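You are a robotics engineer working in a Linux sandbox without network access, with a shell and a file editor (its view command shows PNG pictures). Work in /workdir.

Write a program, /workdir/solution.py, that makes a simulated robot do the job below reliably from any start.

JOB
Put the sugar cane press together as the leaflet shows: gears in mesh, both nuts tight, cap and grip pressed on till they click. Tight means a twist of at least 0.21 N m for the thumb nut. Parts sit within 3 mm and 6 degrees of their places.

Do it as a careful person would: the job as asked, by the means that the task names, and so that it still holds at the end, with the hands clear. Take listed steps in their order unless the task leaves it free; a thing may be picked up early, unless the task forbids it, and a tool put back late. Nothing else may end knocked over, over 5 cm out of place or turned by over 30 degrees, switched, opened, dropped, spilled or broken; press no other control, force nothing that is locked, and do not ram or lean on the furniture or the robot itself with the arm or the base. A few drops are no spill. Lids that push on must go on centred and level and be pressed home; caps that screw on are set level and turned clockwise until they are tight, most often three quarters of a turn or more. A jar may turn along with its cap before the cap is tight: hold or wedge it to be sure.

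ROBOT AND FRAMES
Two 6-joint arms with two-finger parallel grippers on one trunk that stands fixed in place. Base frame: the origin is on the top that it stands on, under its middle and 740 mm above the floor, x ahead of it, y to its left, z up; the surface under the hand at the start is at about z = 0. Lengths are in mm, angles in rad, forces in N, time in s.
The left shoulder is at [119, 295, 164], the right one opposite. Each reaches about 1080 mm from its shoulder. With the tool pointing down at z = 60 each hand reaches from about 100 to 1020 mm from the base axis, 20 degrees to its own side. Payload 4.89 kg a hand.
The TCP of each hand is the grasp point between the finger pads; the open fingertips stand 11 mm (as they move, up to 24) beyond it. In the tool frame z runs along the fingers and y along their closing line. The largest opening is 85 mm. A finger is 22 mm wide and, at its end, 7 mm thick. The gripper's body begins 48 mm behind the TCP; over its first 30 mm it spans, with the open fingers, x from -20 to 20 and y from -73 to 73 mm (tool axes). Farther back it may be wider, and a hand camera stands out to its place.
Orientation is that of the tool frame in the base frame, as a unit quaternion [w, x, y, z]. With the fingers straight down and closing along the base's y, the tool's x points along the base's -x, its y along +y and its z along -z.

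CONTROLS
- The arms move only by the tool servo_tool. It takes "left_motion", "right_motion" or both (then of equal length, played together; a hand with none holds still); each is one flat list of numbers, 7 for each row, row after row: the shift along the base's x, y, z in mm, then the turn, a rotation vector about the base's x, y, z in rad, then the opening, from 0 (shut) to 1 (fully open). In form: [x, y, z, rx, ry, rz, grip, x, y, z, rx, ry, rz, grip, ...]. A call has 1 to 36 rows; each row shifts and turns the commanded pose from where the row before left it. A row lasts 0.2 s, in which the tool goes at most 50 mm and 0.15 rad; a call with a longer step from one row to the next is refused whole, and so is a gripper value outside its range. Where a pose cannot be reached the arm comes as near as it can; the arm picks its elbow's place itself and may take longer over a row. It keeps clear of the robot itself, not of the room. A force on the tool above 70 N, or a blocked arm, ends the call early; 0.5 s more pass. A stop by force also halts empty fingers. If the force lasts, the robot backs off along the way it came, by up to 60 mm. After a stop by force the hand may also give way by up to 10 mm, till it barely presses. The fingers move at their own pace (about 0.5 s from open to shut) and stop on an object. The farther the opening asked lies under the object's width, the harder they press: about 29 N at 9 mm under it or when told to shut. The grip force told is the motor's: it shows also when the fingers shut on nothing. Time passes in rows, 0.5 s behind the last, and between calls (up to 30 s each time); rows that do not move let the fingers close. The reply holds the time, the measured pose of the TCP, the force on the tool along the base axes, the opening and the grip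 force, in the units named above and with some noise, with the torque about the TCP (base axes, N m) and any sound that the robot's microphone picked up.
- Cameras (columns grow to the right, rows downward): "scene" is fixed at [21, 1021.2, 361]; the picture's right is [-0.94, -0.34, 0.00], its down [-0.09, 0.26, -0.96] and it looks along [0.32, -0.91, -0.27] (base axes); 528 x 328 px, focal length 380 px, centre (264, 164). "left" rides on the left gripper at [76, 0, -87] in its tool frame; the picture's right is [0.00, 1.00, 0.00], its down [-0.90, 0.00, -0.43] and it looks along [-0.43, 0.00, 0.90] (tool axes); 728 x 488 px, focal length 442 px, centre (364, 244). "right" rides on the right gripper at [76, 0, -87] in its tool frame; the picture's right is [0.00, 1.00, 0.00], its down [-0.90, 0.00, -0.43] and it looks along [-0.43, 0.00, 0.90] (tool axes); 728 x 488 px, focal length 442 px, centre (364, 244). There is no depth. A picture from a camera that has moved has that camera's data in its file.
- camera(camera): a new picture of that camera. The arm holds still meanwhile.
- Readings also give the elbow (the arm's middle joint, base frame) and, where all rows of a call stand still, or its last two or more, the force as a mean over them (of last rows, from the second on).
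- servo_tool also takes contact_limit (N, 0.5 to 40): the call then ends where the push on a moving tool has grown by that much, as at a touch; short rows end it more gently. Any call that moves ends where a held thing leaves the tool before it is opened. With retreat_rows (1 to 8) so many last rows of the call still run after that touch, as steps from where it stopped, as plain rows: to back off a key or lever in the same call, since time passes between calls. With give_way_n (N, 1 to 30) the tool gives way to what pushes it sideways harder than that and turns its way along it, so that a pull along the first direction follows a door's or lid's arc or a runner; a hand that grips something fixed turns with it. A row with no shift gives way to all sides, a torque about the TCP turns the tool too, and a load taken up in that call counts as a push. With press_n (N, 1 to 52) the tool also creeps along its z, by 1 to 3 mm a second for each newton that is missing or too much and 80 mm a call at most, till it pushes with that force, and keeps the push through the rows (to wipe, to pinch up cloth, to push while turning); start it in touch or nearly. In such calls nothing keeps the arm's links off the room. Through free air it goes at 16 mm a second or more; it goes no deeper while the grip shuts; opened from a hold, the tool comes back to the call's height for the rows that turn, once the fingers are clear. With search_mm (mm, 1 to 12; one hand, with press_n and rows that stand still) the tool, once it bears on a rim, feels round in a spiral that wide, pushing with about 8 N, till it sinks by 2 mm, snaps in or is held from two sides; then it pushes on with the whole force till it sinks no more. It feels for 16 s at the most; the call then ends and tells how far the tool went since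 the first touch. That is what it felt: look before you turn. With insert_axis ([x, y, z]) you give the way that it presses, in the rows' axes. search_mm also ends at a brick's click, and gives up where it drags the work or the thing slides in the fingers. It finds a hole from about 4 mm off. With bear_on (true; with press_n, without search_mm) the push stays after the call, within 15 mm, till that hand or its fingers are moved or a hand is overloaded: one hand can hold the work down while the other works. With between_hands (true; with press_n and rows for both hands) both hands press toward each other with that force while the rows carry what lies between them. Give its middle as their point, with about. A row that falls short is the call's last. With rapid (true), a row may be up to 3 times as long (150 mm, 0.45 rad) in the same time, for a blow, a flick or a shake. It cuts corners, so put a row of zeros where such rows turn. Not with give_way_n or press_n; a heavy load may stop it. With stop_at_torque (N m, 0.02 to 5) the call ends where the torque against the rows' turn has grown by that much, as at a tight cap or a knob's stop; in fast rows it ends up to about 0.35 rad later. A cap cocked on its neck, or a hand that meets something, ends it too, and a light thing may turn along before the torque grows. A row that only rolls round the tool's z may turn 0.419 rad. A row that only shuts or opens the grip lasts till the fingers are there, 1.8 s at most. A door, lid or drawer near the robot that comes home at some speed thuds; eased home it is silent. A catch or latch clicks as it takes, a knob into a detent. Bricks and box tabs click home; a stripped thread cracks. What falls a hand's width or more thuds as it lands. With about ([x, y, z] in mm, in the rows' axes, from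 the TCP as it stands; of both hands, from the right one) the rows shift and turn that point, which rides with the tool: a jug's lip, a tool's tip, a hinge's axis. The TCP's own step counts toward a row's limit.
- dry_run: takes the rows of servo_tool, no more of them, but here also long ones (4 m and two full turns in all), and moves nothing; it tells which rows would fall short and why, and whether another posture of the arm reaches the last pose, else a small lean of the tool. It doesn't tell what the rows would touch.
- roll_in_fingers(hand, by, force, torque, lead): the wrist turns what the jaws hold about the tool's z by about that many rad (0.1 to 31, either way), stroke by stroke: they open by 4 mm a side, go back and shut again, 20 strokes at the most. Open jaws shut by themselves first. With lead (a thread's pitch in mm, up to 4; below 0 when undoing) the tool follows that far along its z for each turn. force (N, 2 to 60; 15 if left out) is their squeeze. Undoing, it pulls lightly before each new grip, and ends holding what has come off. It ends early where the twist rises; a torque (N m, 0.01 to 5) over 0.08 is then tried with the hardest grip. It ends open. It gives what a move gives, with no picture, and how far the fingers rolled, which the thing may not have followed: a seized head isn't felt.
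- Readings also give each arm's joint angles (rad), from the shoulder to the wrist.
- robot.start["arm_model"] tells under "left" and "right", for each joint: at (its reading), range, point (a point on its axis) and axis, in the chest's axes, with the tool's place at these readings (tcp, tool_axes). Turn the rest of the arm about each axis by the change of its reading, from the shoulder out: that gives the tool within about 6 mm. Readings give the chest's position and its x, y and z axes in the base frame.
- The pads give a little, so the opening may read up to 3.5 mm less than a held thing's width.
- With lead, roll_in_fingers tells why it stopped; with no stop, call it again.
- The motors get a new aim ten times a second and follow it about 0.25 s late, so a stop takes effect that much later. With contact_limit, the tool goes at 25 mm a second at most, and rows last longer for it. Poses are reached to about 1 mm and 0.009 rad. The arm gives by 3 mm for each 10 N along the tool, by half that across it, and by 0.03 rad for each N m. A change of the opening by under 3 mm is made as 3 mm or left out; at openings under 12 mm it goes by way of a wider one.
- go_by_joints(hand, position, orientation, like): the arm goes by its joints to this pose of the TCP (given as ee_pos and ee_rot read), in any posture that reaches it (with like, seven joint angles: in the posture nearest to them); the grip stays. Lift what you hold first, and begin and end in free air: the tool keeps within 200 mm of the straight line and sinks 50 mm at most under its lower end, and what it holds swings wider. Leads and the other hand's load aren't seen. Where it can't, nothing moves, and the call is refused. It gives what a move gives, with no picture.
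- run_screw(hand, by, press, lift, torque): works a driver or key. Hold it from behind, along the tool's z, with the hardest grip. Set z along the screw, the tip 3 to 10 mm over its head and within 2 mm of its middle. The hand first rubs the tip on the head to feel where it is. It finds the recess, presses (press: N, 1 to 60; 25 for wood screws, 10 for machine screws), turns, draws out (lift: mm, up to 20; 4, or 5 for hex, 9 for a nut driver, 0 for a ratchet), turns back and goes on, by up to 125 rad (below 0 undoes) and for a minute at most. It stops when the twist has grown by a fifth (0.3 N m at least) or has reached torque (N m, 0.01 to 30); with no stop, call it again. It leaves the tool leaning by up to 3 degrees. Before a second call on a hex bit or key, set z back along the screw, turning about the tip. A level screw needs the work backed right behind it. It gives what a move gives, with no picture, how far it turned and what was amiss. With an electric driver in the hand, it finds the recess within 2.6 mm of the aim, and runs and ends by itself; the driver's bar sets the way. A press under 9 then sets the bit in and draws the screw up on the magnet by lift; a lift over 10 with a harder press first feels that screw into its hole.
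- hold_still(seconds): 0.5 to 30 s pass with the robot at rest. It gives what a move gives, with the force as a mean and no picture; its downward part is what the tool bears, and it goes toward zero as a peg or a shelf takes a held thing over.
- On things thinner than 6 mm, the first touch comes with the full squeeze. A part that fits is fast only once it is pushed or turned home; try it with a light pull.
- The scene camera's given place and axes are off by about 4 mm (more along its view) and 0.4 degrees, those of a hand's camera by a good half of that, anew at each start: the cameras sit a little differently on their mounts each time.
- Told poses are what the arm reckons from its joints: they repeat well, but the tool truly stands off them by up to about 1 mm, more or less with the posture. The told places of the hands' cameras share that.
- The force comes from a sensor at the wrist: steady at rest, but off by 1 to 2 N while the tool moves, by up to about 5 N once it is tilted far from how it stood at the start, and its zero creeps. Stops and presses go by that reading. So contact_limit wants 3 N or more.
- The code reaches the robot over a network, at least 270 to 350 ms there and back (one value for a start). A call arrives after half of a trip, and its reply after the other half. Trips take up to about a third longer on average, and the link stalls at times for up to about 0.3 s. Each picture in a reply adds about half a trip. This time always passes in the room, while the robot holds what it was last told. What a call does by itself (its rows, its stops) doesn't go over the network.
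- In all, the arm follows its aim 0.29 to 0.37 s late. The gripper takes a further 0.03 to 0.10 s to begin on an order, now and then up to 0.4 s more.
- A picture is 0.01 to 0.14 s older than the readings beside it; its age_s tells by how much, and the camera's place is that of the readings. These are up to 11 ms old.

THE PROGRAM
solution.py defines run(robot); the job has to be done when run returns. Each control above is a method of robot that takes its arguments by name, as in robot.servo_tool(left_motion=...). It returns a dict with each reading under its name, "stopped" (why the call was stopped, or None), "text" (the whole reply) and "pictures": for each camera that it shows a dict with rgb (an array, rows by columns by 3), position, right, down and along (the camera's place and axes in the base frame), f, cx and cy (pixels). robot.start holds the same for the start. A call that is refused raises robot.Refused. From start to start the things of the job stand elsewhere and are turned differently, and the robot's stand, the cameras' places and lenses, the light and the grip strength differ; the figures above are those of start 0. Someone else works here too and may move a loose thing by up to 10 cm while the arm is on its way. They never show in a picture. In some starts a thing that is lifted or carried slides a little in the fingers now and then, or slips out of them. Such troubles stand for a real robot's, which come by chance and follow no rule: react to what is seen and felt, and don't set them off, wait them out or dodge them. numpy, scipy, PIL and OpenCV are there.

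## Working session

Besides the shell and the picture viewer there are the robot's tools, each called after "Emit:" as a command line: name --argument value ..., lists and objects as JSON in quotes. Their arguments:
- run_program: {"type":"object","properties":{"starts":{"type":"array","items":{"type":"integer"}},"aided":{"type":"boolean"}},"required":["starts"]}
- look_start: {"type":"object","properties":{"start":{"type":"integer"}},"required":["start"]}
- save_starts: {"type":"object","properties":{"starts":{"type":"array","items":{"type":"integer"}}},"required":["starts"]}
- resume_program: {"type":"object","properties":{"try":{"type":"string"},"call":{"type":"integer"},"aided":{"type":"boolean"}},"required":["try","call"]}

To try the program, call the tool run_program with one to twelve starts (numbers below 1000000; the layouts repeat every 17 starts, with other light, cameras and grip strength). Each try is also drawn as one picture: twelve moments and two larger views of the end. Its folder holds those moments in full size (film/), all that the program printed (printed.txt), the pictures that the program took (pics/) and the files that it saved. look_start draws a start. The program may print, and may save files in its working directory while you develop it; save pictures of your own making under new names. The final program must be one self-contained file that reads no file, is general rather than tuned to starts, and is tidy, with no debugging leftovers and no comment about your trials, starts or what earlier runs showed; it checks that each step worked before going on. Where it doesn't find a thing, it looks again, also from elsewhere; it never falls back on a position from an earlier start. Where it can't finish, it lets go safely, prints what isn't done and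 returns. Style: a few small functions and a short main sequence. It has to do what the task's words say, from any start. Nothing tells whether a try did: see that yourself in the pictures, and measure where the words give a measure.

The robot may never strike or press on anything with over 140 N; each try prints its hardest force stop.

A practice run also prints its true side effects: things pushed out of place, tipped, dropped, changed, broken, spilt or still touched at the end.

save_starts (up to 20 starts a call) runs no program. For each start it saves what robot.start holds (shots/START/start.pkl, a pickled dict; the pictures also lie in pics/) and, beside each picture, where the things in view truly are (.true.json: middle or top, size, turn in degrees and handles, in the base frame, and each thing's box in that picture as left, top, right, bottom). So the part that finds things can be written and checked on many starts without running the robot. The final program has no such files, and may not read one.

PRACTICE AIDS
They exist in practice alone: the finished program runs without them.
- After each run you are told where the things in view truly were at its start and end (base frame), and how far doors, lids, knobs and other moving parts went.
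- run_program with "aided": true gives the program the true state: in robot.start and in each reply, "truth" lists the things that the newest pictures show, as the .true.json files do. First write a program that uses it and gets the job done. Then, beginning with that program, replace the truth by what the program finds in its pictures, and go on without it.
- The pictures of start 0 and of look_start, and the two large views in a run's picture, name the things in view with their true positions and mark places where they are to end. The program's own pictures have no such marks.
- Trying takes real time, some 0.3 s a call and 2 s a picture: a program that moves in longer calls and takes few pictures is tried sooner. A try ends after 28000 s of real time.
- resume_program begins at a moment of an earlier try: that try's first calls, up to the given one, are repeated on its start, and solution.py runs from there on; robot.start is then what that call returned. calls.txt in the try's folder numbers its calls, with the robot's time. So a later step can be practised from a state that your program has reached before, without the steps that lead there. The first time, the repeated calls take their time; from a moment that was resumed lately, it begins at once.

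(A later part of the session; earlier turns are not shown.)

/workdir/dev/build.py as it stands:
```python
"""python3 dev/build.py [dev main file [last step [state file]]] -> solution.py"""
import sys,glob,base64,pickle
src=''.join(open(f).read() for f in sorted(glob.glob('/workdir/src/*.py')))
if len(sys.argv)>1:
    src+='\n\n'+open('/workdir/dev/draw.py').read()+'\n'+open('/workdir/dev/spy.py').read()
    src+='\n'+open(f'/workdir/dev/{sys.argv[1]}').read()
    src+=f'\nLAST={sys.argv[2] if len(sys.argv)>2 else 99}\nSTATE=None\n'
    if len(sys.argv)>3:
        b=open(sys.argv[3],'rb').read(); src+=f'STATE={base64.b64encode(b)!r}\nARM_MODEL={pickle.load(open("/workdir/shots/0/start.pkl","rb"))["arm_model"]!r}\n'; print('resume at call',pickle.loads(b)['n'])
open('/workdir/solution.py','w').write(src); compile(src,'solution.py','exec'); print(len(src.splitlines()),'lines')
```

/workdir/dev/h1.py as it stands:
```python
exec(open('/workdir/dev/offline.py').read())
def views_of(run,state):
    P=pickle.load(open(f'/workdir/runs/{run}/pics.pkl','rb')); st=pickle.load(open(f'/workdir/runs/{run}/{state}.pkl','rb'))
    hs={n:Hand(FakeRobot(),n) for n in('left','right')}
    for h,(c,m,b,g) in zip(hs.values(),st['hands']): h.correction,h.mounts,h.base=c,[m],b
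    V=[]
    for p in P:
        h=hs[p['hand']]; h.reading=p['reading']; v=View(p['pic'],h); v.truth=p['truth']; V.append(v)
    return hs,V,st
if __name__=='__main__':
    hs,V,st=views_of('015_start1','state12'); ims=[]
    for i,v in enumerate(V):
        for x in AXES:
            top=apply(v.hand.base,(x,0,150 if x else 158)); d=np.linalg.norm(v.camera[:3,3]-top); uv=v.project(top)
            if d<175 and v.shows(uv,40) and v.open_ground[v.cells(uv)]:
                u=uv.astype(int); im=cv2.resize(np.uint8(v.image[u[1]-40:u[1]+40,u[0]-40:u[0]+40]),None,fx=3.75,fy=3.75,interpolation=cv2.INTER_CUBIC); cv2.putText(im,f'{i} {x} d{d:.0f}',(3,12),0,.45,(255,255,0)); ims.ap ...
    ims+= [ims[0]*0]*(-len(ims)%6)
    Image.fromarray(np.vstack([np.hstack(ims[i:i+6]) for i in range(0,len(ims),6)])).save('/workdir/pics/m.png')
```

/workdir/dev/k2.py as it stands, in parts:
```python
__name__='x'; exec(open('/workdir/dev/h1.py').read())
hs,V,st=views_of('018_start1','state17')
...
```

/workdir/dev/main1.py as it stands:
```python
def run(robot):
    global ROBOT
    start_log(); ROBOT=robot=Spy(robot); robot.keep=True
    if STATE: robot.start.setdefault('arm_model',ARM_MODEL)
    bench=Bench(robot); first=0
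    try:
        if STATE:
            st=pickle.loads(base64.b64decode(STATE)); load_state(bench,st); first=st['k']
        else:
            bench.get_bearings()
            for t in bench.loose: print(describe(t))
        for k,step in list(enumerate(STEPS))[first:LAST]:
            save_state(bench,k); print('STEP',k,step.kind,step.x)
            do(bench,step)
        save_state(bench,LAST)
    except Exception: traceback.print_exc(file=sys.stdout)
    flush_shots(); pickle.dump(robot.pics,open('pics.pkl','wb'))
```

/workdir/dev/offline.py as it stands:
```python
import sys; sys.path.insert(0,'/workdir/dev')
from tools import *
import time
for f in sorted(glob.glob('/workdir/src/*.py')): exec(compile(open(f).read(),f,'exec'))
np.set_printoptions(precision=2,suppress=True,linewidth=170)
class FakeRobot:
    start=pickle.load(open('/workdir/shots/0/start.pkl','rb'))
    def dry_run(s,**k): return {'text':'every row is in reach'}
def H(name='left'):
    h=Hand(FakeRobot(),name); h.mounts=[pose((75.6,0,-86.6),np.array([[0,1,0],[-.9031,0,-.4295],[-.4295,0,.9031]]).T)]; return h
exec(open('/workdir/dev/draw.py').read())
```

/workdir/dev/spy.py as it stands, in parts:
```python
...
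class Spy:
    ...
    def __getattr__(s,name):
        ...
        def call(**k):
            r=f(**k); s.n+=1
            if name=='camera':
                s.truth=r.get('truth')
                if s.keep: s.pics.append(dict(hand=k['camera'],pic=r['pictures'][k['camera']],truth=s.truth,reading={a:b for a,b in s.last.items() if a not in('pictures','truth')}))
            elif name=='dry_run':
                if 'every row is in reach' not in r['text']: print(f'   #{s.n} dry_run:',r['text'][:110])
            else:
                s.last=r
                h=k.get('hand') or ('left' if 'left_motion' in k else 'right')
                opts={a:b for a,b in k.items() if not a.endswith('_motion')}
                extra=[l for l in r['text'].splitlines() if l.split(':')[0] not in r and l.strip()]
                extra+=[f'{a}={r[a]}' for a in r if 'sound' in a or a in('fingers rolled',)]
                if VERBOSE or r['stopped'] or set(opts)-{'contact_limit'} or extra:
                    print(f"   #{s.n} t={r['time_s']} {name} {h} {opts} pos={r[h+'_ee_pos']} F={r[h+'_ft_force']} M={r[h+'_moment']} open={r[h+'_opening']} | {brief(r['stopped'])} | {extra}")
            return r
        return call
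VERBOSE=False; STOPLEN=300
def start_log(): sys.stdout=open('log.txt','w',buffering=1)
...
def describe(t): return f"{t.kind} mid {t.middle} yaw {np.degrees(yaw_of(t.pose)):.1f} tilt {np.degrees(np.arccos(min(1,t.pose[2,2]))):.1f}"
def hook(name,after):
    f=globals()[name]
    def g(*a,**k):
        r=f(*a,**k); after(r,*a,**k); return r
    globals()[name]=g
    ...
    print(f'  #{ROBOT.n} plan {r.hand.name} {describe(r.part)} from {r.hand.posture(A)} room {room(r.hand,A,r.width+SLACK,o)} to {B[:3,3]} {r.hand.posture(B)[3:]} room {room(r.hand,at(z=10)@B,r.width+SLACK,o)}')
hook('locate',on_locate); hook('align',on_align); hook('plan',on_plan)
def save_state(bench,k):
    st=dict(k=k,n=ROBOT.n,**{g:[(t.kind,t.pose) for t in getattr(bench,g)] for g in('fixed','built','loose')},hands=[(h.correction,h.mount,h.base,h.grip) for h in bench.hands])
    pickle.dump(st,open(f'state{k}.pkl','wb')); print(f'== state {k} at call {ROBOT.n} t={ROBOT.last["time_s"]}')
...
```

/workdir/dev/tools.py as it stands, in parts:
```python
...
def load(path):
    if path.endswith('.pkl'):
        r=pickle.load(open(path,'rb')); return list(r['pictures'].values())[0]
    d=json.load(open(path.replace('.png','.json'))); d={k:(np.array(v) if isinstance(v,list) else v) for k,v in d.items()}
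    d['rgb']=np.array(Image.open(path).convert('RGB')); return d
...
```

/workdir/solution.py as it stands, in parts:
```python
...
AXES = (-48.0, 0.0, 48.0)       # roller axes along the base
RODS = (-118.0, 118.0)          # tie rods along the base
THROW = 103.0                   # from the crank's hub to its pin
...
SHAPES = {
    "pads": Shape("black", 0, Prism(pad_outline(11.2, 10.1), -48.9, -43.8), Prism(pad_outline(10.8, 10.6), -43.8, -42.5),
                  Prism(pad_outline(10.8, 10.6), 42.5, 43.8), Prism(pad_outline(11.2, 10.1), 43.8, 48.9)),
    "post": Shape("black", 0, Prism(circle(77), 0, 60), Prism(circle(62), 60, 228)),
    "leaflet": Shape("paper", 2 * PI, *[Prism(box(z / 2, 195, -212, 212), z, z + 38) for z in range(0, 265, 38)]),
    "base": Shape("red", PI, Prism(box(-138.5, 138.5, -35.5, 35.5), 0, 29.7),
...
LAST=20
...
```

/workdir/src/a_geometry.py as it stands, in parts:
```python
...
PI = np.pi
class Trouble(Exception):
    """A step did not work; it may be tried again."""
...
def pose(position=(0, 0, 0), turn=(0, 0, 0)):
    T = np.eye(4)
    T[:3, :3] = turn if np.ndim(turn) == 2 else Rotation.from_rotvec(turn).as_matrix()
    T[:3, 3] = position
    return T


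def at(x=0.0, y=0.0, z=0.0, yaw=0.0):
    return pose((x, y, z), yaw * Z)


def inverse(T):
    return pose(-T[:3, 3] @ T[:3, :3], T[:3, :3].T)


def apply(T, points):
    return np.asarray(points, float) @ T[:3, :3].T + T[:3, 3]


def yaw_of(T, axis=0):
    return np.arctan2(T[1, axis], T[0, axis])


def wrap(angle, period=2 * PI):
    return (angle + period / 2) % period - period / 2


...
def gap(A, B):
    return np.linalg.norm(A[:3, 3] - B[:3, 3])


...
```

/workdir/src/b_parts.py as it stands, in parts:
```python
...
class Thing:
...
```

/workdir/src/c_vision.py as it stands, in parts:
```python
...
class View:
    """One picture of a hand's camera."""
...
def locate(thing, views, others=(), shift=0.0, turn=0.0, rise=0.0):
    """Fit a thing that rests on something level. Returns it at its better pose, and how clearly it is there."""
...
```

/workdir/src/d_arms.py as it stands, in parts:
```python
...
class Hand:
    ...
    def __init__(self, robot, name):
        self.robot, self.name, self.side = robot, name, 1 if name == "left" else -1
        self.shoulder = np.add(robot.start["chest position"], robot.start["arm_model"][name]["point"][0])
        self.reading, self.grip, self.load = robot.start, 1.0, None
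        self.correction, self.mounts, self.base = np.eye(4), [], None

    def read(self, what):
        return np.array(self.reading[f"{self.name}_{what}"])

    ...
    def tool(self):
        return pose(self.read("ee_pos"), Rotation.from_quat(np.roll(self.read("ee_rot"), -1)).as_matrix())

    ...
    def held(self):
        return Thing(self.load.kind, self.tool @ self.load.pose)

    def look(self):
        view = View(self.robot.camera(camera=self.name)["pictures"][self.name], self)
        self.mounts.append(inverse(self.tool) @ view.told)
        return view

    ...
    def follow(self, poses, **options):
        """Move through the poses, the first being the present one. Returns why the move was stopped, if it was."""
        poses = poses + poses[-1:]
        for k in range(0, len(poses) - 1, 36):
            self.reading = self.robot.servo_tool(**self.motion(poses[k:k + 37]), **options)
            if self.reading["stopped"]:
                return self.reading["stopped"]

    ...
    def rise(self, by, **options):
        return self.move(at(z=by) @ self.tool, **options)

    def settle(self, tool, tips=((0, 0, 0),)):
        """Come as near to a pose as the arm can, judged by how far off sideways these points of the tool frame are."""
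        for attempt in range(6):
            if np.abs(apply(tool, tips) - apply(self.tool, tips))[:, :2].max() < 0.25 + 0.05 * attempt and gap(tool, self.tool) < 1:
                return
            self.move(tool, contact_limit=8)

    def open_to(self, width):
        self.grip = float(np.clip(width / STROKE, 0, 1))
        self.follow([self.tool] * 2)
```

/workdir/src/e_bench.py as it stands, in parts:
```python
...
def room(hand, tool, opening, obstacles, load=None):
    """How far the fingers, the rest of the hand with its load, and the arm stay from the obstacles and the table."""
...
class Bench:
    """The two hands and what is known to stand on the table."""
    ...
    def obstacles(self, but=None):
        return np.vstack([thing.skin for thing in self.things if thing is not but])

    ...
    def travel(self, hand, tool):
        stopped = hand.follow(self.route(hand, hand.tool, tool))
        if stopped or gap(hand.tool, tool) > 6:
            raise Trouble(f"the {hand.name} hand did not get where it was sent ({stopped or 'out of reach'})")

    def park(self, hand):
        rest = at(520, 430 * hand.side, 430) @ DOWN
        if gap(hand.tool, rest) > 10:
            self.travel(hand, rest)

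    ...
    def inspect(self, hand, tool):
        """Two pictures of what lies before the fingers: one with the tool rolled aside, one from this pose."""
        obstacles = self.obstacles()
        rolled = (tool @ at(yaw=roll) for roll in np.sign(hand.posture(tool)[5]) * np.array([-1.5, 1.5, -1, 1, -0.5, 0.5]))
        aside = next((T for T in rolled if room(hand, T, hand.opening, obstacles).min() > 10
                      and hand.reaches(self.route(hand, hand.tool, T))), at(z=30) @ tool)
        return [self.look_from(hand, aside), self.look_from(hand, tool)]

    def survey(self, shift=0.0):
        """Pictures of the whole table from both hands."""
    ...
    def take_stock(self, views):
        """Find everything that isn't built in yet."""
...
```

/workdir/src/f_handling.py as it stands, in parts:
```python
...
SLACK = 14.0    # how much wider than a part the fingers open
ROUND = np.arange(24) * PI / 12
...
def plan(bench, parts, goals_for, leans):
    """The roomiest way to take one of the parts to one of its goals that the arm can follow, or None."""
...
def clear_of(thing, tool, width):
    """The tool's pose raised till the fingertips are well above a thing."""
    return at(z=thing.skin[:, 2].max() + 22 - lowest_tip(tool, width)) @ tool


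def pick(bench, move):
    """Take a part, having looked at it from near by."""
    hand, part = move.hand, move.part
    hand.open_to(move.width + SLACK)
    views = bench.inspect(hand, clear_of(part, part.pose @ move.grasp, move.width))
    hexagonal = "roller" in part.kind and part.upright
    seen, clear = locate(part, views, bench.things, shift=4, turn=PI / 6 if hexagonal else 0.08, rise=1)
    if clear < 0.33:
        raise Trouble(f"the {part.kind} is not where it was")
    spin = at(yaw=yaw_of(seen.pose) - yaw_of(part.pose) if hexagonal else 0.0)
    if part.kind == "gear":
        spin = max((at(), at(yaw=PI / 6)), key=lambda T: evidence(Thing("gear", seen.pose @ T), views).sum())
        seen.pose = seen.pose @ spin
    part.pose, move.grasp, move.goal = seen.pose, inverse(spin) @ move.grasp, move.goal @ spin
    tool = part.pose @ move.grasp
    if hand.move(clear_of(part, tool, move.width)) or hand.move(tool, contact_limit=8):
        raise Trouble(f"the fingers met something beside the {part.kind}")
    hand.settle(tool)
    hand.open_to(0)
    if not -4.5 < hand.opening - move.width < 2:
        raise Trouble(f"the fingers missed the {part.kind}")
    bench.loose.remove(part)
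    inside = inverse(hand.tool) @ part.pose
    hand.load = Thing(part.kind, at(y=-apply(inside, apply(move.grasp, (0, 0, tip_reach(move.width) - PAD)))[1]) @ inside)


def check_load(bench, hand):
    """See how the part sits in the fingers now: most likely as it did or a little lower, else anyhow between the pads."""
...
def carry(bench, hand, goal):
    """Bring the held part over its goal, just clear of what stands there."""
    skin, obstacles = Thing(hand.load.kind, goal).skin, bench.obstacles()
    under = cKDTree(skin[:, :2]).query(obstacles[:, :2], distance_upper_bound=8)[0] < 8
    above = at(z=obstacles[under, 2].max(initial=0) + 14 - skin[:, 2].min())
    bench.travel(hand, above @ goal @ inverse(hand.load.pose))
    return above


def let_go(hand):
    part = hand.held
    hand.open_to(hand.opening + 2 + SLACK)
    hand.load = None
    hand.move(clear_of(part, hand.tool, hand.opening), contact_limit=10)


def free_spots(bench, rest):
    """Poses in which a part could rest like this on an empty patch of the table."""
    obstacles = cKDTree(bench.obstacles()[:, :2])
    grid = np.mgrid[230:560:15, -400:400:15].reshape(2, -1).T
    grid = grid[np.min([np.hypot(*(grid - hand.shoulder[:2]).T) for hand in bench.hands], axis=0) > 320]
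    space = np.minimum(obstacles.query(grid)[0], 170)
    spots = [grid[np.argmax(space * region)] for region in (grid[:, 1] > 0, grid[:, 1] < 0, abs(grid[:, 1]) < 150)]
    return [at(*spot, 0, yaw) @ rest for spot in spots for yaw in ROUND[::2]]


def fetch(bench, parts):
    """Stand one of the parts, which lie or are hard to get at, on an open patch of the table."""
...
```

```bash
cd /workdir; grep -v dry_run runs/016_start1/log.txt | cut -c1-210 | head -90
```

```text
plate mid [ 549.18 -393.67    5.  ] yaw 97.8 tilt 0.0
holder mid [500.71 269.39  10.  ] yaw 90.0 tilt 0.0
rack mid [411.9  293.43   8.5 ] yaw -87.0 tilt 0.0
pan mid [ 371.99 -335.26    7.25] yaw 1.3 tilt 0.0
crank mid [ 200.7  -196.11   20.  ] yaw 29.3 tilt 0.0
side roller mid [407.68 461.11  58.  ] yaw 0.0 tilt 0.0
side roller mid [578.35 260.39  58.  ] yaw 0.0 tilt 0.0
drive roller mid [ 542.16 -190.29   67.  ] yaw 0.0 tilt 0.0
gear mid [197.49 337.53   7.  ] yaw -5.4 tilt 0.0
gear mid [509.73 -77.83   7.  ] yaw -7.4 tilt 0.0
gear mid [230.6  174.53   7.  ] yaw -17.1 tilt 0.0
spacer mid [416.69 209.    52.5 ] yaw 0.0 tilt 0.0
spacer mid [413.47 268.68  52.5 ] yaw 0.0 tilt 0.0
washer mid [407.92 378.38  18.  ] yaw 0.0 tilt 0.0
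washer mid [410.42 328.57  18.  ] yaw 0.0 tilt 0.0
grip mid [ 358.13 -479.43   12.47] yaw 176.9 tilt 90.0
bushing mid [ 154.74 -337.32    7.  ] yaw 0.0 tilt 0.0
bushing mid [ 361.9  -251.67    7.  ] yaw 0.0 tilt 0.0
bushing mid [ 453.78 -252.79    7.  ] yaw 0.0 tilt 0.0
cap mid [463.79  28.88   8.  ] yaw 0.0 tilt 0.0
nut mid [ 455.14 -168.96    7.  ] yaw 0.0 tilt 0.0
nut mid [471.7   75.52   7.  ] yaw 0.0 tilt 0.0
== state 0 at call 56 t=125.7
STEP 0 Step(kind='pan', x=0, z=30, entry=45, fit=<function slide_on at 0x7ff64e03f740>, lead_in=3.0, drop=0.0, yaw=0.0, mate='')
  #58 plan right pan mid [ 371.99 -335.26    7.25] yaw 1.3 tilt 0.0 from [355.49   0.29  21.76   0.     0.    -0.12] room [ 16.58  30.   105.53] to [379.32 -78.41  51.94] [-0.   -0.    2.11] room [17.81 29.34 5
  #64 locate[pick] pan mid [ 371.09 -336.05    7.85] yaw 1.4 tilt 0.0 moved [-0.9  -0.79  0.6 ] clear 0.62 true [372.0, -337.0, 8.0] yaw 2.0 tilt 0
  #70 align[check_load] pan mid [362.43 -51.15  64.35] yaw -90.4 tilt 1.0 true [363.0, -51.0, 65.0] yaw -90.0 tilt 0
   still 0.56 moved 0.67 [-1.75  0.    1.2 ] [ 0.   -1.15  0.  ]
   #72 t=196.8 servo_tool right {'contact_limit': 4} pos=[379.5, -77.8, 64.1] F=[-0.2, -1.0, -0.3] M=[0.04, 0.03, 0.04] open=58.1 | touch | []
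   entered (0, 0) 5.308809588074169
   #75 t=202.1 servo_tool right {'contact_limit': 4} pos=[379.8, -77.7, 65.8] F=[0.6, -2.0, -1.8] M=[0.02, 0.01, 0.02] open=58.1 | touch | []
   entered (1, 0) 3.6269811905252993
   entered (-1, 0) 7.690637985623027
   #82 t=215.0 servo_tool right {'contact_limit': 7} pos=[379.4, -78.4, 51.7] F=[0.0, -0.6, 1.0] M=[0.06, 0.06, 0.01] open=58.1 | touch | []
   above seat [ 0.04 -1.16 -0.36]
  #85 locate[install] pan mid [362.14 -49.78  37.05] yaw -90.8 tilt 0.0 moved [-0.95 -0.47 -0.38] clear 0.79 true [363.0, -50.0, 38.0] yaw -90.0 tilt 0
== state 1 at call 85 t=219.1
STEP 1 Step(kind='side roller', x=-48, z=32, entry=45, fit=<function slide_on at 0x7ff64e03f740>, lead_in=3.0, drop=0.0, yaw=0.0, mate='')
  #87 plan left side roller mid [407.68 461.11  58.  ] yaw 0.0 tilt 0.0 from [350.1    0.12 111.51   0.     0.    -0.01] room [ 30.  30. 138.] to [380.    -2.71 142.55] [ 0.   -0.    0.12] room [ 30.    30.   1
  #93 locate[pick] side roller mid [407.71 461.24  56.73] yaw 9.2 tilt 0.0 moved [ 0.04  0.13 -1.27] clear 0.42 true [407.0, 462.0, 58.0] yaw 68.0 tilt 0
  #102 align[check_load] side roller mid [380.17  -1.92 118.01] yaw -75.0 tilt 1.6 true [380.0, -1.0, 118.0] yaw -7.0 tilt 1
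   still 0.42 moved 0.44 [-0.6   0.   -1.09] [ 0.   -1.66 -0.  ]
   entered (0, 0) 7.699129431166227
   #108 t=273.0 servo_tool left {'contact_limit': 7} pos=[379.9, -2.9, 142.5] F=[-0.5, 0.1, -2.1] M=[-0.07, -0.12, 0.01] open=14.0 | touch | []
   above seat [-0.04 -0.31 -0.2 ]
  #111 locate[install] side roller mid [380.28  -2.46  88.71] yaw -66.2 tilt 0.0 moved [ 0.28  0.25 -0.32] clear 0.46 true [380.0, -2.0, 90.0] yaw -7.0 tilt 0
== state 2 at call 111 t=277.8
STEP 2 Step(kind='drive roller', x=0, z=32, entry=45, fit=<function slide_on at 0x7ff64e03f740>, lead_in=3.0, drop=0.0, yaw=0.0, mate='')
  #113 plan right drive roller mid [ 542.16 -190.29   67.  ] yaw 0.0 tilt 0.0 from [534.09   0.44 111.51   0.     0.    -0.07] room [ 30.    30.   120.02] to [379.49 -49.41 143.69] [ 0.    0.   -0.46] room [ 16
  #119 locate[pick] drive roller mid [ 540.86 -190.91   67.03] yaw 26.9 tilt 0.0 moved [-1.31 -0.61  0.03] clear 0.44 true [541.0, -191.0, 67.0] yaw 145.0 tilt 0
  #124 align[check_load] drive roller mid [379.87 -48.59 196.11] yaw 44.6 tilt 0.7 true [380.0, -50.0, 196.0] yaw -171.0 tilt 0
   still 0.39 moved 0.46 [-1.25  0.   -0.06] [ 0.   -1.09  0.  ]
   entered (0, 0) 8.445129775143272
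   #128 t=322.7 servo_tool right {'contact_limit': 7} pos=[379.6, -49.7, 143.8] F=[0.8, -0.1, -2.5] M=[0.03, 0.11, 0.01] open=13.5 | touch | []
   above seat [-0.19 -0.36 -0.14]
  #131 locate[install] drive roller mid [380.05 -49.15  99.68] yaw 55.9 tilt 0.0 moved [0.55 0.26 0.5 ] clear 0.50 true [380.0, -50.0, 99.0] yaw -171.0 tilt 0
== state 3 at call 131 t=328.3
STEP 3 Step(kind='side roller', x=48, z=32, entry=45, fit=<function slide_on at 0x7ff64e03f740>, lead_in=3.0, drop=0.0, yaw=0.0, mate='')
  #133 plan left side roller mid [578.35 260.39  58.  ] yaw 0.0 tilt 0.0 from [542.37  -0.3  111.51   0.     0.    -0.05] room [ 30.    30.   119.41] to [379.88 -98.71 142.55] [-0.   -0.    0.78] room [22.46 29
  #139 locate[pick] side roller mid [578.4  260.17  56.68] yaw 26.1 tilt 0.0 moved [ 0.05 -0.22 -1.32] clear 0.44 true [578.0, 261.0, 58.0] yaw 145.0 tilt 0
  #144 align[check_load] side roller mid [380.51 -97.99 188.95] yaw -89.9 tilt 1.5 true [380.0, -98.0, 189.0] yaw 55.0 tilt 1
   still 0.44 moved 0.50 [-0.37  0.   -1.13] [-0.   -1.61  0.  ]
   entered (0, 0) 7.650313321633604
   #149 t=375.3 servo_tool left {'contact_limit': 7} pos=[379.9, -98.7, 143.0] F=[-0.5, 0.1, -2.4] M=[-0.09, -0.12, 0.02] open=14.0 | touch | []
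   above seat [ 0.4   0.36 -0.25]
  #152 locate[install] side roller mid [380.36 -97.8   89.33] yaw -79.6 tilt 0.0 moved [0.48 0.91 0.3 ] clear 0.65 true [380.0, -98.0, 90.0] yaw 55.0 tilt 0
== state 4 at call 152 t=380.1
STEP 4 Step(kind='spacer', x=-118.0, z=30, entry=144.5, fit=<function slide_on at 0x7ff64e03f740>, lead_in=3.0, drop=0.0, yaw=0.0, mate='')
  #153 plan left spacer mid [413.47 268.68  52.5 ] yaw 0.0 tilt 0.0 from [384.5   -0.4   94.33   0.    -0.     1.26] room [30.   30.   99.39] to [380.08  67.29 115.36] [ 0.   -0.    0.24] room [13.04 13.05 74.8
  #159 locate[pick] spacer mid [413.58 268.4   51.2 ] yaw 0.0 tilt 0.0 moved [ 0.11 -0.28 -1.3 ] clear 0.59 true [413.0, 269.0, 52.0] yaw -87.0 tilt 0
  #169 align[check_load] spacer mid [380.36  67.1  201.9 ] yaw 30.2 tilt 0.4 true [380.0, 68.0, 204.0] yaw -57.0 tilt 0
   still 0.57 moved 0.62 [-0.77 -0.    0.58] [ 0.    0.03 -0.  ]
   entered (0, 0) 7.8323193735260475
   #175 t=434.2 servo_tool left {'contact_limit': 7} pos=[380.6, 66.8, 115.3] F=[-0.2, 0.2, 1.2] M=[-0.03, -0.04, 0.02] open=20.0 | touch | []
   above seat [-0.01 -0.54 -0.03]
  #178 locate[install] spacer mid [379.46  67.22  74.  ] yaw 29.9 tilt 0.0 moved [-0.62 -0.07  0.47] clear 0.67 true [380.0, 67.0, 74.0] yaw -57.0 tilt 0
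== state 5 at call 178 t=439.1
STEP 5 Step(kind='spacer', x=118.0, z=30, entry=144.5, fit=<function slide_on at 0x7ff64e03f740>, lead_in=3.0, drop=0.0, yaw=0.0, mate='')
  #179 plan left spacer mid [416.69 209.    52.5 ] yaw 0.0 tilt 0.0 from [414.43  -0.53  94.33   0.    -0.     0.06] room [ 30.    30.   124.24] to [ 379.8  -168.71  115.36] [ 0.   -0.   -0.09] room [13.04 13.0
  #185 locate[pick] spacer mid [416.79 208.44  51.41] yaw 0.0 tilt 0.0 moved [ 0.09 -0.55 -1.09] clear 0.59 true [416.0, 209.0, 52.0] yaw -87.0 tilt 0
  #190 align[check_load] spacer mid [ 379.61 -168.35  200.24] yaw -30.2 tilt 0.2 true [380.0, -168.0, 201.0] yaw -117.0 tilt 0
   still 0.38 moved 0.66 [ 0.8  -0.    1.08] [-0.    0.07  0.  ]
   entered (0, 0) 8.002727864428692
   #198 t=490.8 servo_tool left {'contact_limit': 7} pos=[380.3, -169.3, 116.9] F=[-0.2, 0.6, 1.4] M=[-0.12, -0.04, 0.02] open=18.9 | touch | []
   above seat [ 0.38 -0.24  0.2 ]
  #201 locate[install] spacer mid [ 379.9  -168.13   73.87] yaw -30.1 tilt 0.0 moved [0.1  0.58 0.34] clear 0.58 true [380.0, -168.0, 74.0] yaw -117.0 tilt 0
== state 6 at call 201 t=495.5
STEP 6 Step(kind='plate', x=0, z=119, entry=144.5, fit=<function slide_on at 0x7ff64e03f740>, lead_in=3.0, drop=0.0, yaw=0.0, mate='')
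  #203 plan right plate mid [ 549.18 -393.67    5.  ] yaw 97.8 tilt 0.0 from [489.89   0.05  23.43   0.    -0.     1.21] room [ 30.    30.   135.38] to [379.49 -49.41 142.61] [ 0.    0.   -0.98] room [21.4  30.
  #209 locate[pick] plate mid [ 548.82 -393.61    6.51] yaw 97.8 tilt 0.0 moved [-0.36  0.06  1.51] clear 0.69 true [550.0, -395.0, 5.0] yaw -82.0 tilt 0
```

```bash
cd /workdir; cat > src/g_steps.py <<'E'


# ---------------------------------------------------------------- the leaflet's steps

TIGHT = 0.3     # N m
PITCH = 2.0
PLAY = 0.13     # of a hexagon shaft in its hole, either way
# Where a part does not go in, it is tried turned (hexagons only) and shifted along the tool's x and y.
TURNS = (0.3, -0.3)
SHIFTS = ((-1, 0), (1, 0), (0, 1), (0, -1), (0, 0), (-2, 0), (2, 0), (1.3, 1.3), (-1.3, -1.3), (1.3, -1.3), (-1.3, 1.3))


def enter(bench, hand, step, goal):
    """Lower the held part a little way into its fit, trying round about. Returns the turn with which it went in."""
    tries = [(0, 0, 0)] + [(turn, 0, 0) for turn in TURNS if step.fit is key_on] + [(0, *xy) for xy in SHIFTS]
    for turn, x, y in tries:
        if (turn, x, y) == (0, 0, 0) or step.kind == "crank":
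            check_load(bench, hand)
        start = goal @ at(z=step.entry - step.z + 2.5, yaw=turn) @ inverse(hand.load.pose) @ at(x, y)
        hand.move(start, contact_limit=6)
        hand.settle(start, [hand.load.pose[:3, 3], hand.load.middle])
        hand.rise(-7.5, pace=0.8, contact_limit=4)
        print("   entered", (turn, x, y), round(start[2, 3] - hand.tool[2, 3], 1))
        if start[2, 3] - hand.tool[2, 3] > 2.5 + step.lead_in:
            return turn
        hand.move(at(z=4) @ start)
    raise Trouble(f"the {step.kind} does not go onto its place")


def above_seat(hand, goal):
    return hand.held.pose[2, 3] - goal[2, 3]


def push_home(hand, step, goal):
    """Lower the held part onto its seat, feeling for the fit where it sticks."""
    for _ in range(3):
        hand.rise(-3 - above_seat(hand, goal), pace=2.5, contact_limit=7)
        print("   above seat", hand.held.pose[:3, 3] - goal[:3, 3])
        if above_seat(hand, goal) < step.drop + 2:
            return
        hand.follow([hand.tool], press_n=10, search_mm=3)
    raise Trouble(f"the {step.kind} does not go down to its seat")


def slide_on(bench, hand, step, goal, twist):
    enter(bench, hand, step, goal)
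    push_home(hand, step, goal)


def key_on(bench, hand, step, goal, twist):
    """Slide a hexagon hole onto its shaft, and turn both into line before the part goes down."""
    twist += enter(bench, hand, step, goal @ at(yaw=twist))
    hand.rise(step.entry - step.z - 7.5 - above_seat(hand, goal), contact_limit=7)
    height = at(z=above_seat(hand, goal))
    for yaw in (-np.sign(twist) * PLAY, 0) if abs(twist) > 0.04 else ():
        hand.move(height @ goal @ at(yaw=yaw) @ inverse(hand.load.pose))
    push_home(hand, step, goal)


def screw_on(bench, hand, step, goal, twist):
    enter(bench, hand, step, goal)
    for _ in range(5):
        hand.reading = hand.robot.roll_in_fingers(hand=hand.name, by=31, torque=TIGHT, lead=PITCH)
        print("   above seat", hand.held.pose[:3, 3] - goal[:3, 3])
        if hand.reading["stopped"]:
            return


def press_on(bench, hand, step, goal, twist):
    hand.heard = ""
    enter(bench, hand, step, goal)
    hand.rise(-above_seat(hand, goal), pace=2.5, contact_limit=7)
    for force in (15, 25, 35):
        hand.follow([hand.tool] * 8, press_n=force)
        print("   above seat", hand.held.pose[:3, 3] - goal[:3, 3])
        if "click" in hand.heard:
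            break
    print("   CLICK", "click" in hand.heard)


@dataclass
class Step:
    """Where a part belongs in the base's frame, and how it gets there.

    Its close fit begins at the height entry, and it is in once it has gone lead_in deeper. It may be let go drop above
    its seat. mate is the kind of part onto which it goes, if that has to be looked at first.
    """
    kind: str
    x: float
    z: float
    entry: float
    fit: callable = slide_on
    lead_in: float = 3.0
    drop: float = 0.0
    yaw: float = 0.0
    mate: str = ""

    def goals(self, hand):
        period = 0 if "roller" in self.kind else SHAPES[self.kind].period
        yaws = np.arange(0, 2 * PI - 0.01, period) if period else ROUND
        return [hand.base @ at(self.x, 0, self.z, self.yaw + yaw) for yaw in yaws]


STEPS = [Step("pan", 0, 30, 45),
         Step("side roller", -48, 32, 45), Step("drive roller", 0, 32, 45), Step("side roller", 48, 32, 45),
         *[Step("spacer", x, 30, 144.5) for x in RODS],
         Step("plate", 0, 119, 144.5),
         *[Step("bushing", x, 119, 132, drop=6) for x in AXES],
         *[Step("washer", x, 129, 144.5, drop=6) for x in RODS],
         *[Step("nut", x, 131, 144.5, screw_on, lead_in=-9) for x in RODS],
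         *[Step("gear", x, 133, 148, key_on, yaw=PI / 12, mate="side roller") for x in (-48, 48)],
         Step("gear", 0, 133, 157, key_on, mate="drive roller"),
         Step("crank", 0, 147, 157, key_on, mate="drive roller"),
         Step("cap", 0, 157, 166, press_on, lead_in=-9, mate="drive roller"),
         Step("grip", THROW, 157, 187, press_on, mate="crank")]


def choose(bench, step):
    """Decide which hand takes which of the step's parts and how, first fetching one out if none can be used as it lies."""
    for _ in range(4):
        parts = [thing for thing in bench.loose if thing.kind == step.kind]
        if not parts:
            raise Trouble(f"no {step.kind} was found")
        move = plan(bench, [part for part in parts if part.upright], step.goals, [0])
        if move:
            return move
        fetch(bench, parts)
    raise Trouble(f"the {step.kind} is hard to get at")


def see_mate(bench, step, move):
    """Look at the shaft or pin onto which the part goes and aim at it. Returns how far a bare hexagon is turned."""
    mate = min((thing for thing in bench.built if thing.kind == step.mate), key=lambda thing: gap(thing.pose, move.goal))
    move.hand.open_to(move.width + SLACK)
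    views = bench.inspect(move.hand, clear_of(mate, move.goal @ move.grasp, move.width))
    turn = {"gear": PI / 6, "grip": 0.1}.get(step.kind, 0.0)
    seen, clear = locate(mate, views, bench.built, shift=2.5, turn=turn, rise=1)
    if clear < 0.3:
        raise Trouble(f"the {step.mate} was not seen clearly")
    move.goal[:2, 3] = apply(seen.pose, (THROW * (step.kind == "grip"), 0, 0))[:2]
    if step.kind != "gear":
        return 0.0
    mate.pose = at(*mate.pose[:3, 3], yaw_of(move.goal))
    return wrap(yaw_of(seen.pose) - yaw_of(move.goal), PI / 3)


def install(bench, step):
    move = choose(bench, step)
    hand = move.hand
    twist = see_mate(bench, step, move) if step.mate else 0.0
    pick(bench, move)
    if step.kind == "gear":
        twist = wrap(twist + yaw_of(before) - yaw_of(move.goal), PI / 3)
    carry(bench, hand, move.goal @ at(yaw=twist))
    step.fit(bench, hand, step, move.goal, twist)
    let_go(hand)
    part, clear = locate(Thing(step.kind, move.goal), [hand.look()], bench.built, shift=2, turn=0.02, rise=1)
    bench.built.append(Thing(step.kind, move.goal))


def put_back(bench):
    """Empty the hands: what one of them holds goes back to where it lay."""
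    for hand in bench.hands:
        if hand.load:
            carry(bench, hand, hand.origin)
            set_down(hand, hand.origin)


def do(bench, step):
    """Carry out a step; after any trouble, see where everything is now and try again."""
    for attempt, shift in enumerate((0, 0, 40, -40, 20, -20, 0)):
        try:
            if attempt:
                put_back(bench)
                bench.take_stock(bench.survey(shift))
            return install(bench, step)
        except Trouble as trouble:
            print(f"TROUBLE {step.kind}: {trouble}")
    raise Trouble(f"the {step.kind} could not be put in its place")
E
grep -n "spin" src/f_handling.py
```

```text
97:    spin = at(yaw=yaw_of(seen.pose) - yaw_of(part.pose) if hexagonal else 0.0)
99:        spin = max((at(), at(yaw=PI / 6)), key=lambda T: evidence(Thing("gear", seen.pose @ T), views).sum())
100:        seen.pose = seen.pose @ spin
101:    part.pose, move.grasp, move.goal = seen.pose, inverse(spin) @ move.grasp, move.goal @ spin
```

```bash
cd /workdir; python3 - <<'E'
def sub(f,a,b):
    s=open(f).read(); assert a in s,(f,a); open(f,'w').write(s.replace(a,b))
s=open('src/g_steps.py').read()
a=s.index('def see_mate'); b=s.index('def put_back')
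s=s[:a]+'''def see_mate(bench, step, move):
    """The pose of the shaft or pin onto which the part goes."""
    mate = min((thing for thing in bench.built if thing.kind == step.mate), key=lambda thing: gap(thing.pose, move.goal))
    move.hand.open_to(move.width + SLACK)
    views = bench.inspect(move.hand, clear_of(mate, move.goal @ move.grasp, move.width))
    seen, clear = locate(mate, views, bench.built, shift=2.5, turn=0.1 if step.kind == "grip" else PI / 6, rise=1)
    if clear < 0.3:
        raise Trouble(f"the {step.mate} was not seen clearly")
    mate.pose = seen.pose
    return seen.pose @ at(THROW * (step.kind == "grip"))


def gear_goal(bench, step, move):
    """The roomiest goal near the planned one that suits the way the held gear's hexagon is turned."""
    goals = [goal for goal in step.goals(move.hand) if abs(wrap(yaw_of(goal) - yaw_of(move.goal))) < 0.6]
    return max(goals, key=lambda goal: room(move.hand, at(z=10) @ goal @ move.grasp, move.width, bench.obstacles()).min())


def install(bench, step):
    move = choose(bench, step)
    hand = move.hand
    mate = see_mate(bench, step, move) if step.mate else move.goal
    pick(bench, move)
    goal = gear_goal(bench, step, move) if step.kind == "gear" else move.goal
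    goal[:2, 3] = mate[:2, 3]
    twist = wrap(yaw_of(mate) - yaw_of(goal), PI / 3) if step.kind == "gear" else 0.0
    carry(bench, hand, goal @ at(yaw=twist))
    step.fit(bench, hand, step, goal, twist)
    let_go(hand)
    part, clear = locate(Thing(step.kind, goal), [hand.look()], bench.built, shift=2, turn=0.02, rise=1)
    bench.built.append(Thing(step.kind, goal))


'''+s[b:]
open('src/g_steps.py','w').write(s)
sub('src/f_handling.py','''    hand = move.hand
    pick(bench, move)
    carry(bench, hand, move.goal)
    check_load(bench, hand)
    hand.move(at(z=4) @ move.goal @ inverse(hand.load.pose), contact_limit=4)
    hand.rise(-10, contact_limit=4)
    bench.loose.append(Thing(hand.load.kind, move.goal))
    let_go(hand)
''','''    pick(bench, move)
    carry(bench, move.hand, move.goal)
    check_load(bench, move.hand)
    set_down(move.hand, move.goal)
    bench.loose.append(Thing(move.part.kind, move.goal))
''')
sub('src/f_handling.py','''def free_spots''','''def set_down(hand, goal):
    if not hand.move(at(z=4) @ goal @ inverse(hand.load.pose), contact_limit=4):
        hand.rise(-10, pace=1.5, contact_limit=4)
    let_go(hand)


def free_spots''')
sub('src/f_handling.py','''    hand.open_to(hand.opening + 2 + SLACK)
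    hand.load = None
''','''    hand.load = None
    hand.open_to(hand.opening + 2 + SLACK)
''')
sub('src/f_handling.py','''    bench.loose.remove(part)
''','''    bench.loose.remove(part)
    hand.origin = part.pose
''')
sub('src/f_handling.py','''    bench.travel(hand, above @ goal @ inverse(hand.load.pose))
    return above
''','''    bench.travel(hand, above @ goal @ inverse(hand.load.pose))
''')
sub('src/d_arms.py','''        self.reading, self.grip, self.load = robot.start, 1.0, None
''','''        self.reading, self.heard, self.grip = robot.start, "", 1.0
        self.load, self.origin = None, None
''')
sub('src/d_arms.py','''            if self.reading["stopped"]:
''','''            self.heard += self.reading["text"]
            if self.load and (self.opening < 5 or "left the tool" in self.reading["text"]):
                kind, self.load = self.load.kind, None
                raise Trouble(f"the {kind} has slipped out of the fingers")
            if self.reading["stopped"]:
''')
sub('dev/spy.py',"""extra+=[f'{a}={r[a]}' for a in r if 'sound' in a or a in('fingers rolled',)]""","""extra+=[f'{a}={r[a]}' for a in r if a not in KEYS]""")
sub('dev/spy.py',"VERBOSE=False;",'''KEYS=['stopped', 'text', 'time_s', 'truth','chest position', 'chest axes', 'pictures', 'arm_model']+[h+k for h in('left_','right_') for k in('ee_pos','ee_rot','ft_force','moment','opening','grip_force','joint angles','elbow')]
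VERBOSE=False;''')
sub('dev/spy.py',"if 'every row is in reach' not in r['text']: print(f'   #{s.n} dry_run:',r['text'][:110])","if 'every row is in reach' not in r['text']: print(f'   #{s.n} dry_run:',r['text'][:200])")
sub('dev/spy.py',"hook('locate',on_locate)","def on_stock(r,bench,views):\n    for t in bench.loose: print('   stock',describe(t))\n_ts=Bench.take_stock\ndef take_stock(b,v): _ts(b,v); on_stock(None,b,v)\nBench.take_stock=take_stock\nhook('locate',on_locate)")
sub('dev/main1.py',"            for t in bench.loose: print(describe(t))\n","")
sub('dev/main1.py',"        save_state(bench,LAST)\n","        save_state(bench,min(LAST,20))\n        for h in bench.hands: bench.park(h)\n")
E
grep -n "pics" dev/spy.py dev/main1.py | cut -c1-150; du -sh runs/016_start1 runs/016_start1/*; df -h /workdir | tail -1
```

```text
dev/spy.py:7:        s.r=robot; s.start=robot.start; s.Refused=robot.Refused; s.n=0; s.pics=[]; s.truth=robot.start.get('truth'); s.keep=False; s.last
dev/spy.py:14:                if s.keep: s.pics.append(dict(hand=k['camera'],pic=r['pictures'][k['camera']],truth=s.truth,reading={a:b for a,b in s.la
dev/main1.py:17:    flush_shots(); pickle.dump(robot.pics,open('pics.pkl','wb'))
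155M	runs/016_start1
/dev/vda        252G  2.5G   79G   4% /
```

```bash
cd /workdir; du -sh runs/016_start1/pics runs/016_start1/pics.pkl; ls runs/016_start1/pics | wc -l; ls runs/016_start1/pics | head -8;  ls runs/016_start1/pics | tail -4; cat runs/016_start1/pics/$(ls runs/016_start1/pics | grep json | tail -1) | head -c 600; free -m; nproc
```

```text
41M	runs/016_start1/pics
107M	runs/016_start1/pics.pkl
214
000_left.json
000_left.png
000_right.json
000_right.png
000_scene.json
000_scene.png
009_left.json
009_left.png
523_right.json
523_right.png
539_right.json
539_right.png
{"position": [327.7, -221.0, 274.3], "right": [-0.7157, 0.6984, 0.0027], "down": [0.635, 0.6491, 0.4189], "along": [0.2907, 0.3015, -0.9081], "f": 442.1, "cx": 364.0, "cy": 244.0, "age_s": 0.091}               total        used        free      shared  buff/cache   available
Mem:            3984         294        3750          13         126        3690
Swap:              0           0           0
2
```

```bash
cd /workdir; python3 - <<'E'
def sub(f,a,b):
    s=open(f).read(); assert a in s,(f,a); open(f,'w').write(s.replace(a,b))
sub('dev/spy.py',"pic=r['pictures'][k['camera']],truth","n=s.n,pic={a:b for a,b in r['pictures'][k['camera']].items() if a!='rgb'},truth")
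sub('dev/h1.py',"""    V=[]
    for p in P:
        h=hs[p['hand']]; h.reading=p['reading']; v=View(p['pic'],h); v.truth=p['truth']; V.append(v)
    return hs,V,st""","""    files=sorted((f for f in glob.glob(f'/workdir/runs/{run}/pics/*.png') if '/000_' not in f),key=lambda f:int(f.split('/')[-1].split('_')[0]))[-len(P):]
    class Lazy:
        ns=[p.get('n') for p in P]
        def __len__(s): return len(P)
        def call(s,n): return s[s.ns.index(n)]
        def upto(s,n,k=2): i=max(j for j,m in enumerate(s.ns) if m<=n); return s[i-k+1:i+1]
        def __getitem__(s,i):
            if isinstance(i,slice): return [s[j] for j in range(len(P))[i]]
            p=P[i]; h=hs[p['hand']]; h.reading=p['reading']; pic=dict(p['pic'])
            if 'rgb' not in pic: pic['rgb']=np.array(Image.open(files[i]).convert('RGB'))
            v=View(pic,h); v.truth=p['truth']; v.n=p.get('n'); return v
    return hs,Lazy(),st""")
E
python3 dev/build.py main1.py 20
cat > dev/mon.sh <<'E'
for i in $(seq 1 120); do echo "$(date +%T) $(free -m | sed -n 2p) $(ps -eo rss,pcpu,cmd --sort=-rss | sed -n 2p | cut -c1-80)"; sleep 30; done > /tmp/mon.txt
E
nohup bash dev/mon.sh >/dev/null 2>&1 &
```

```text
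1327 lines
```

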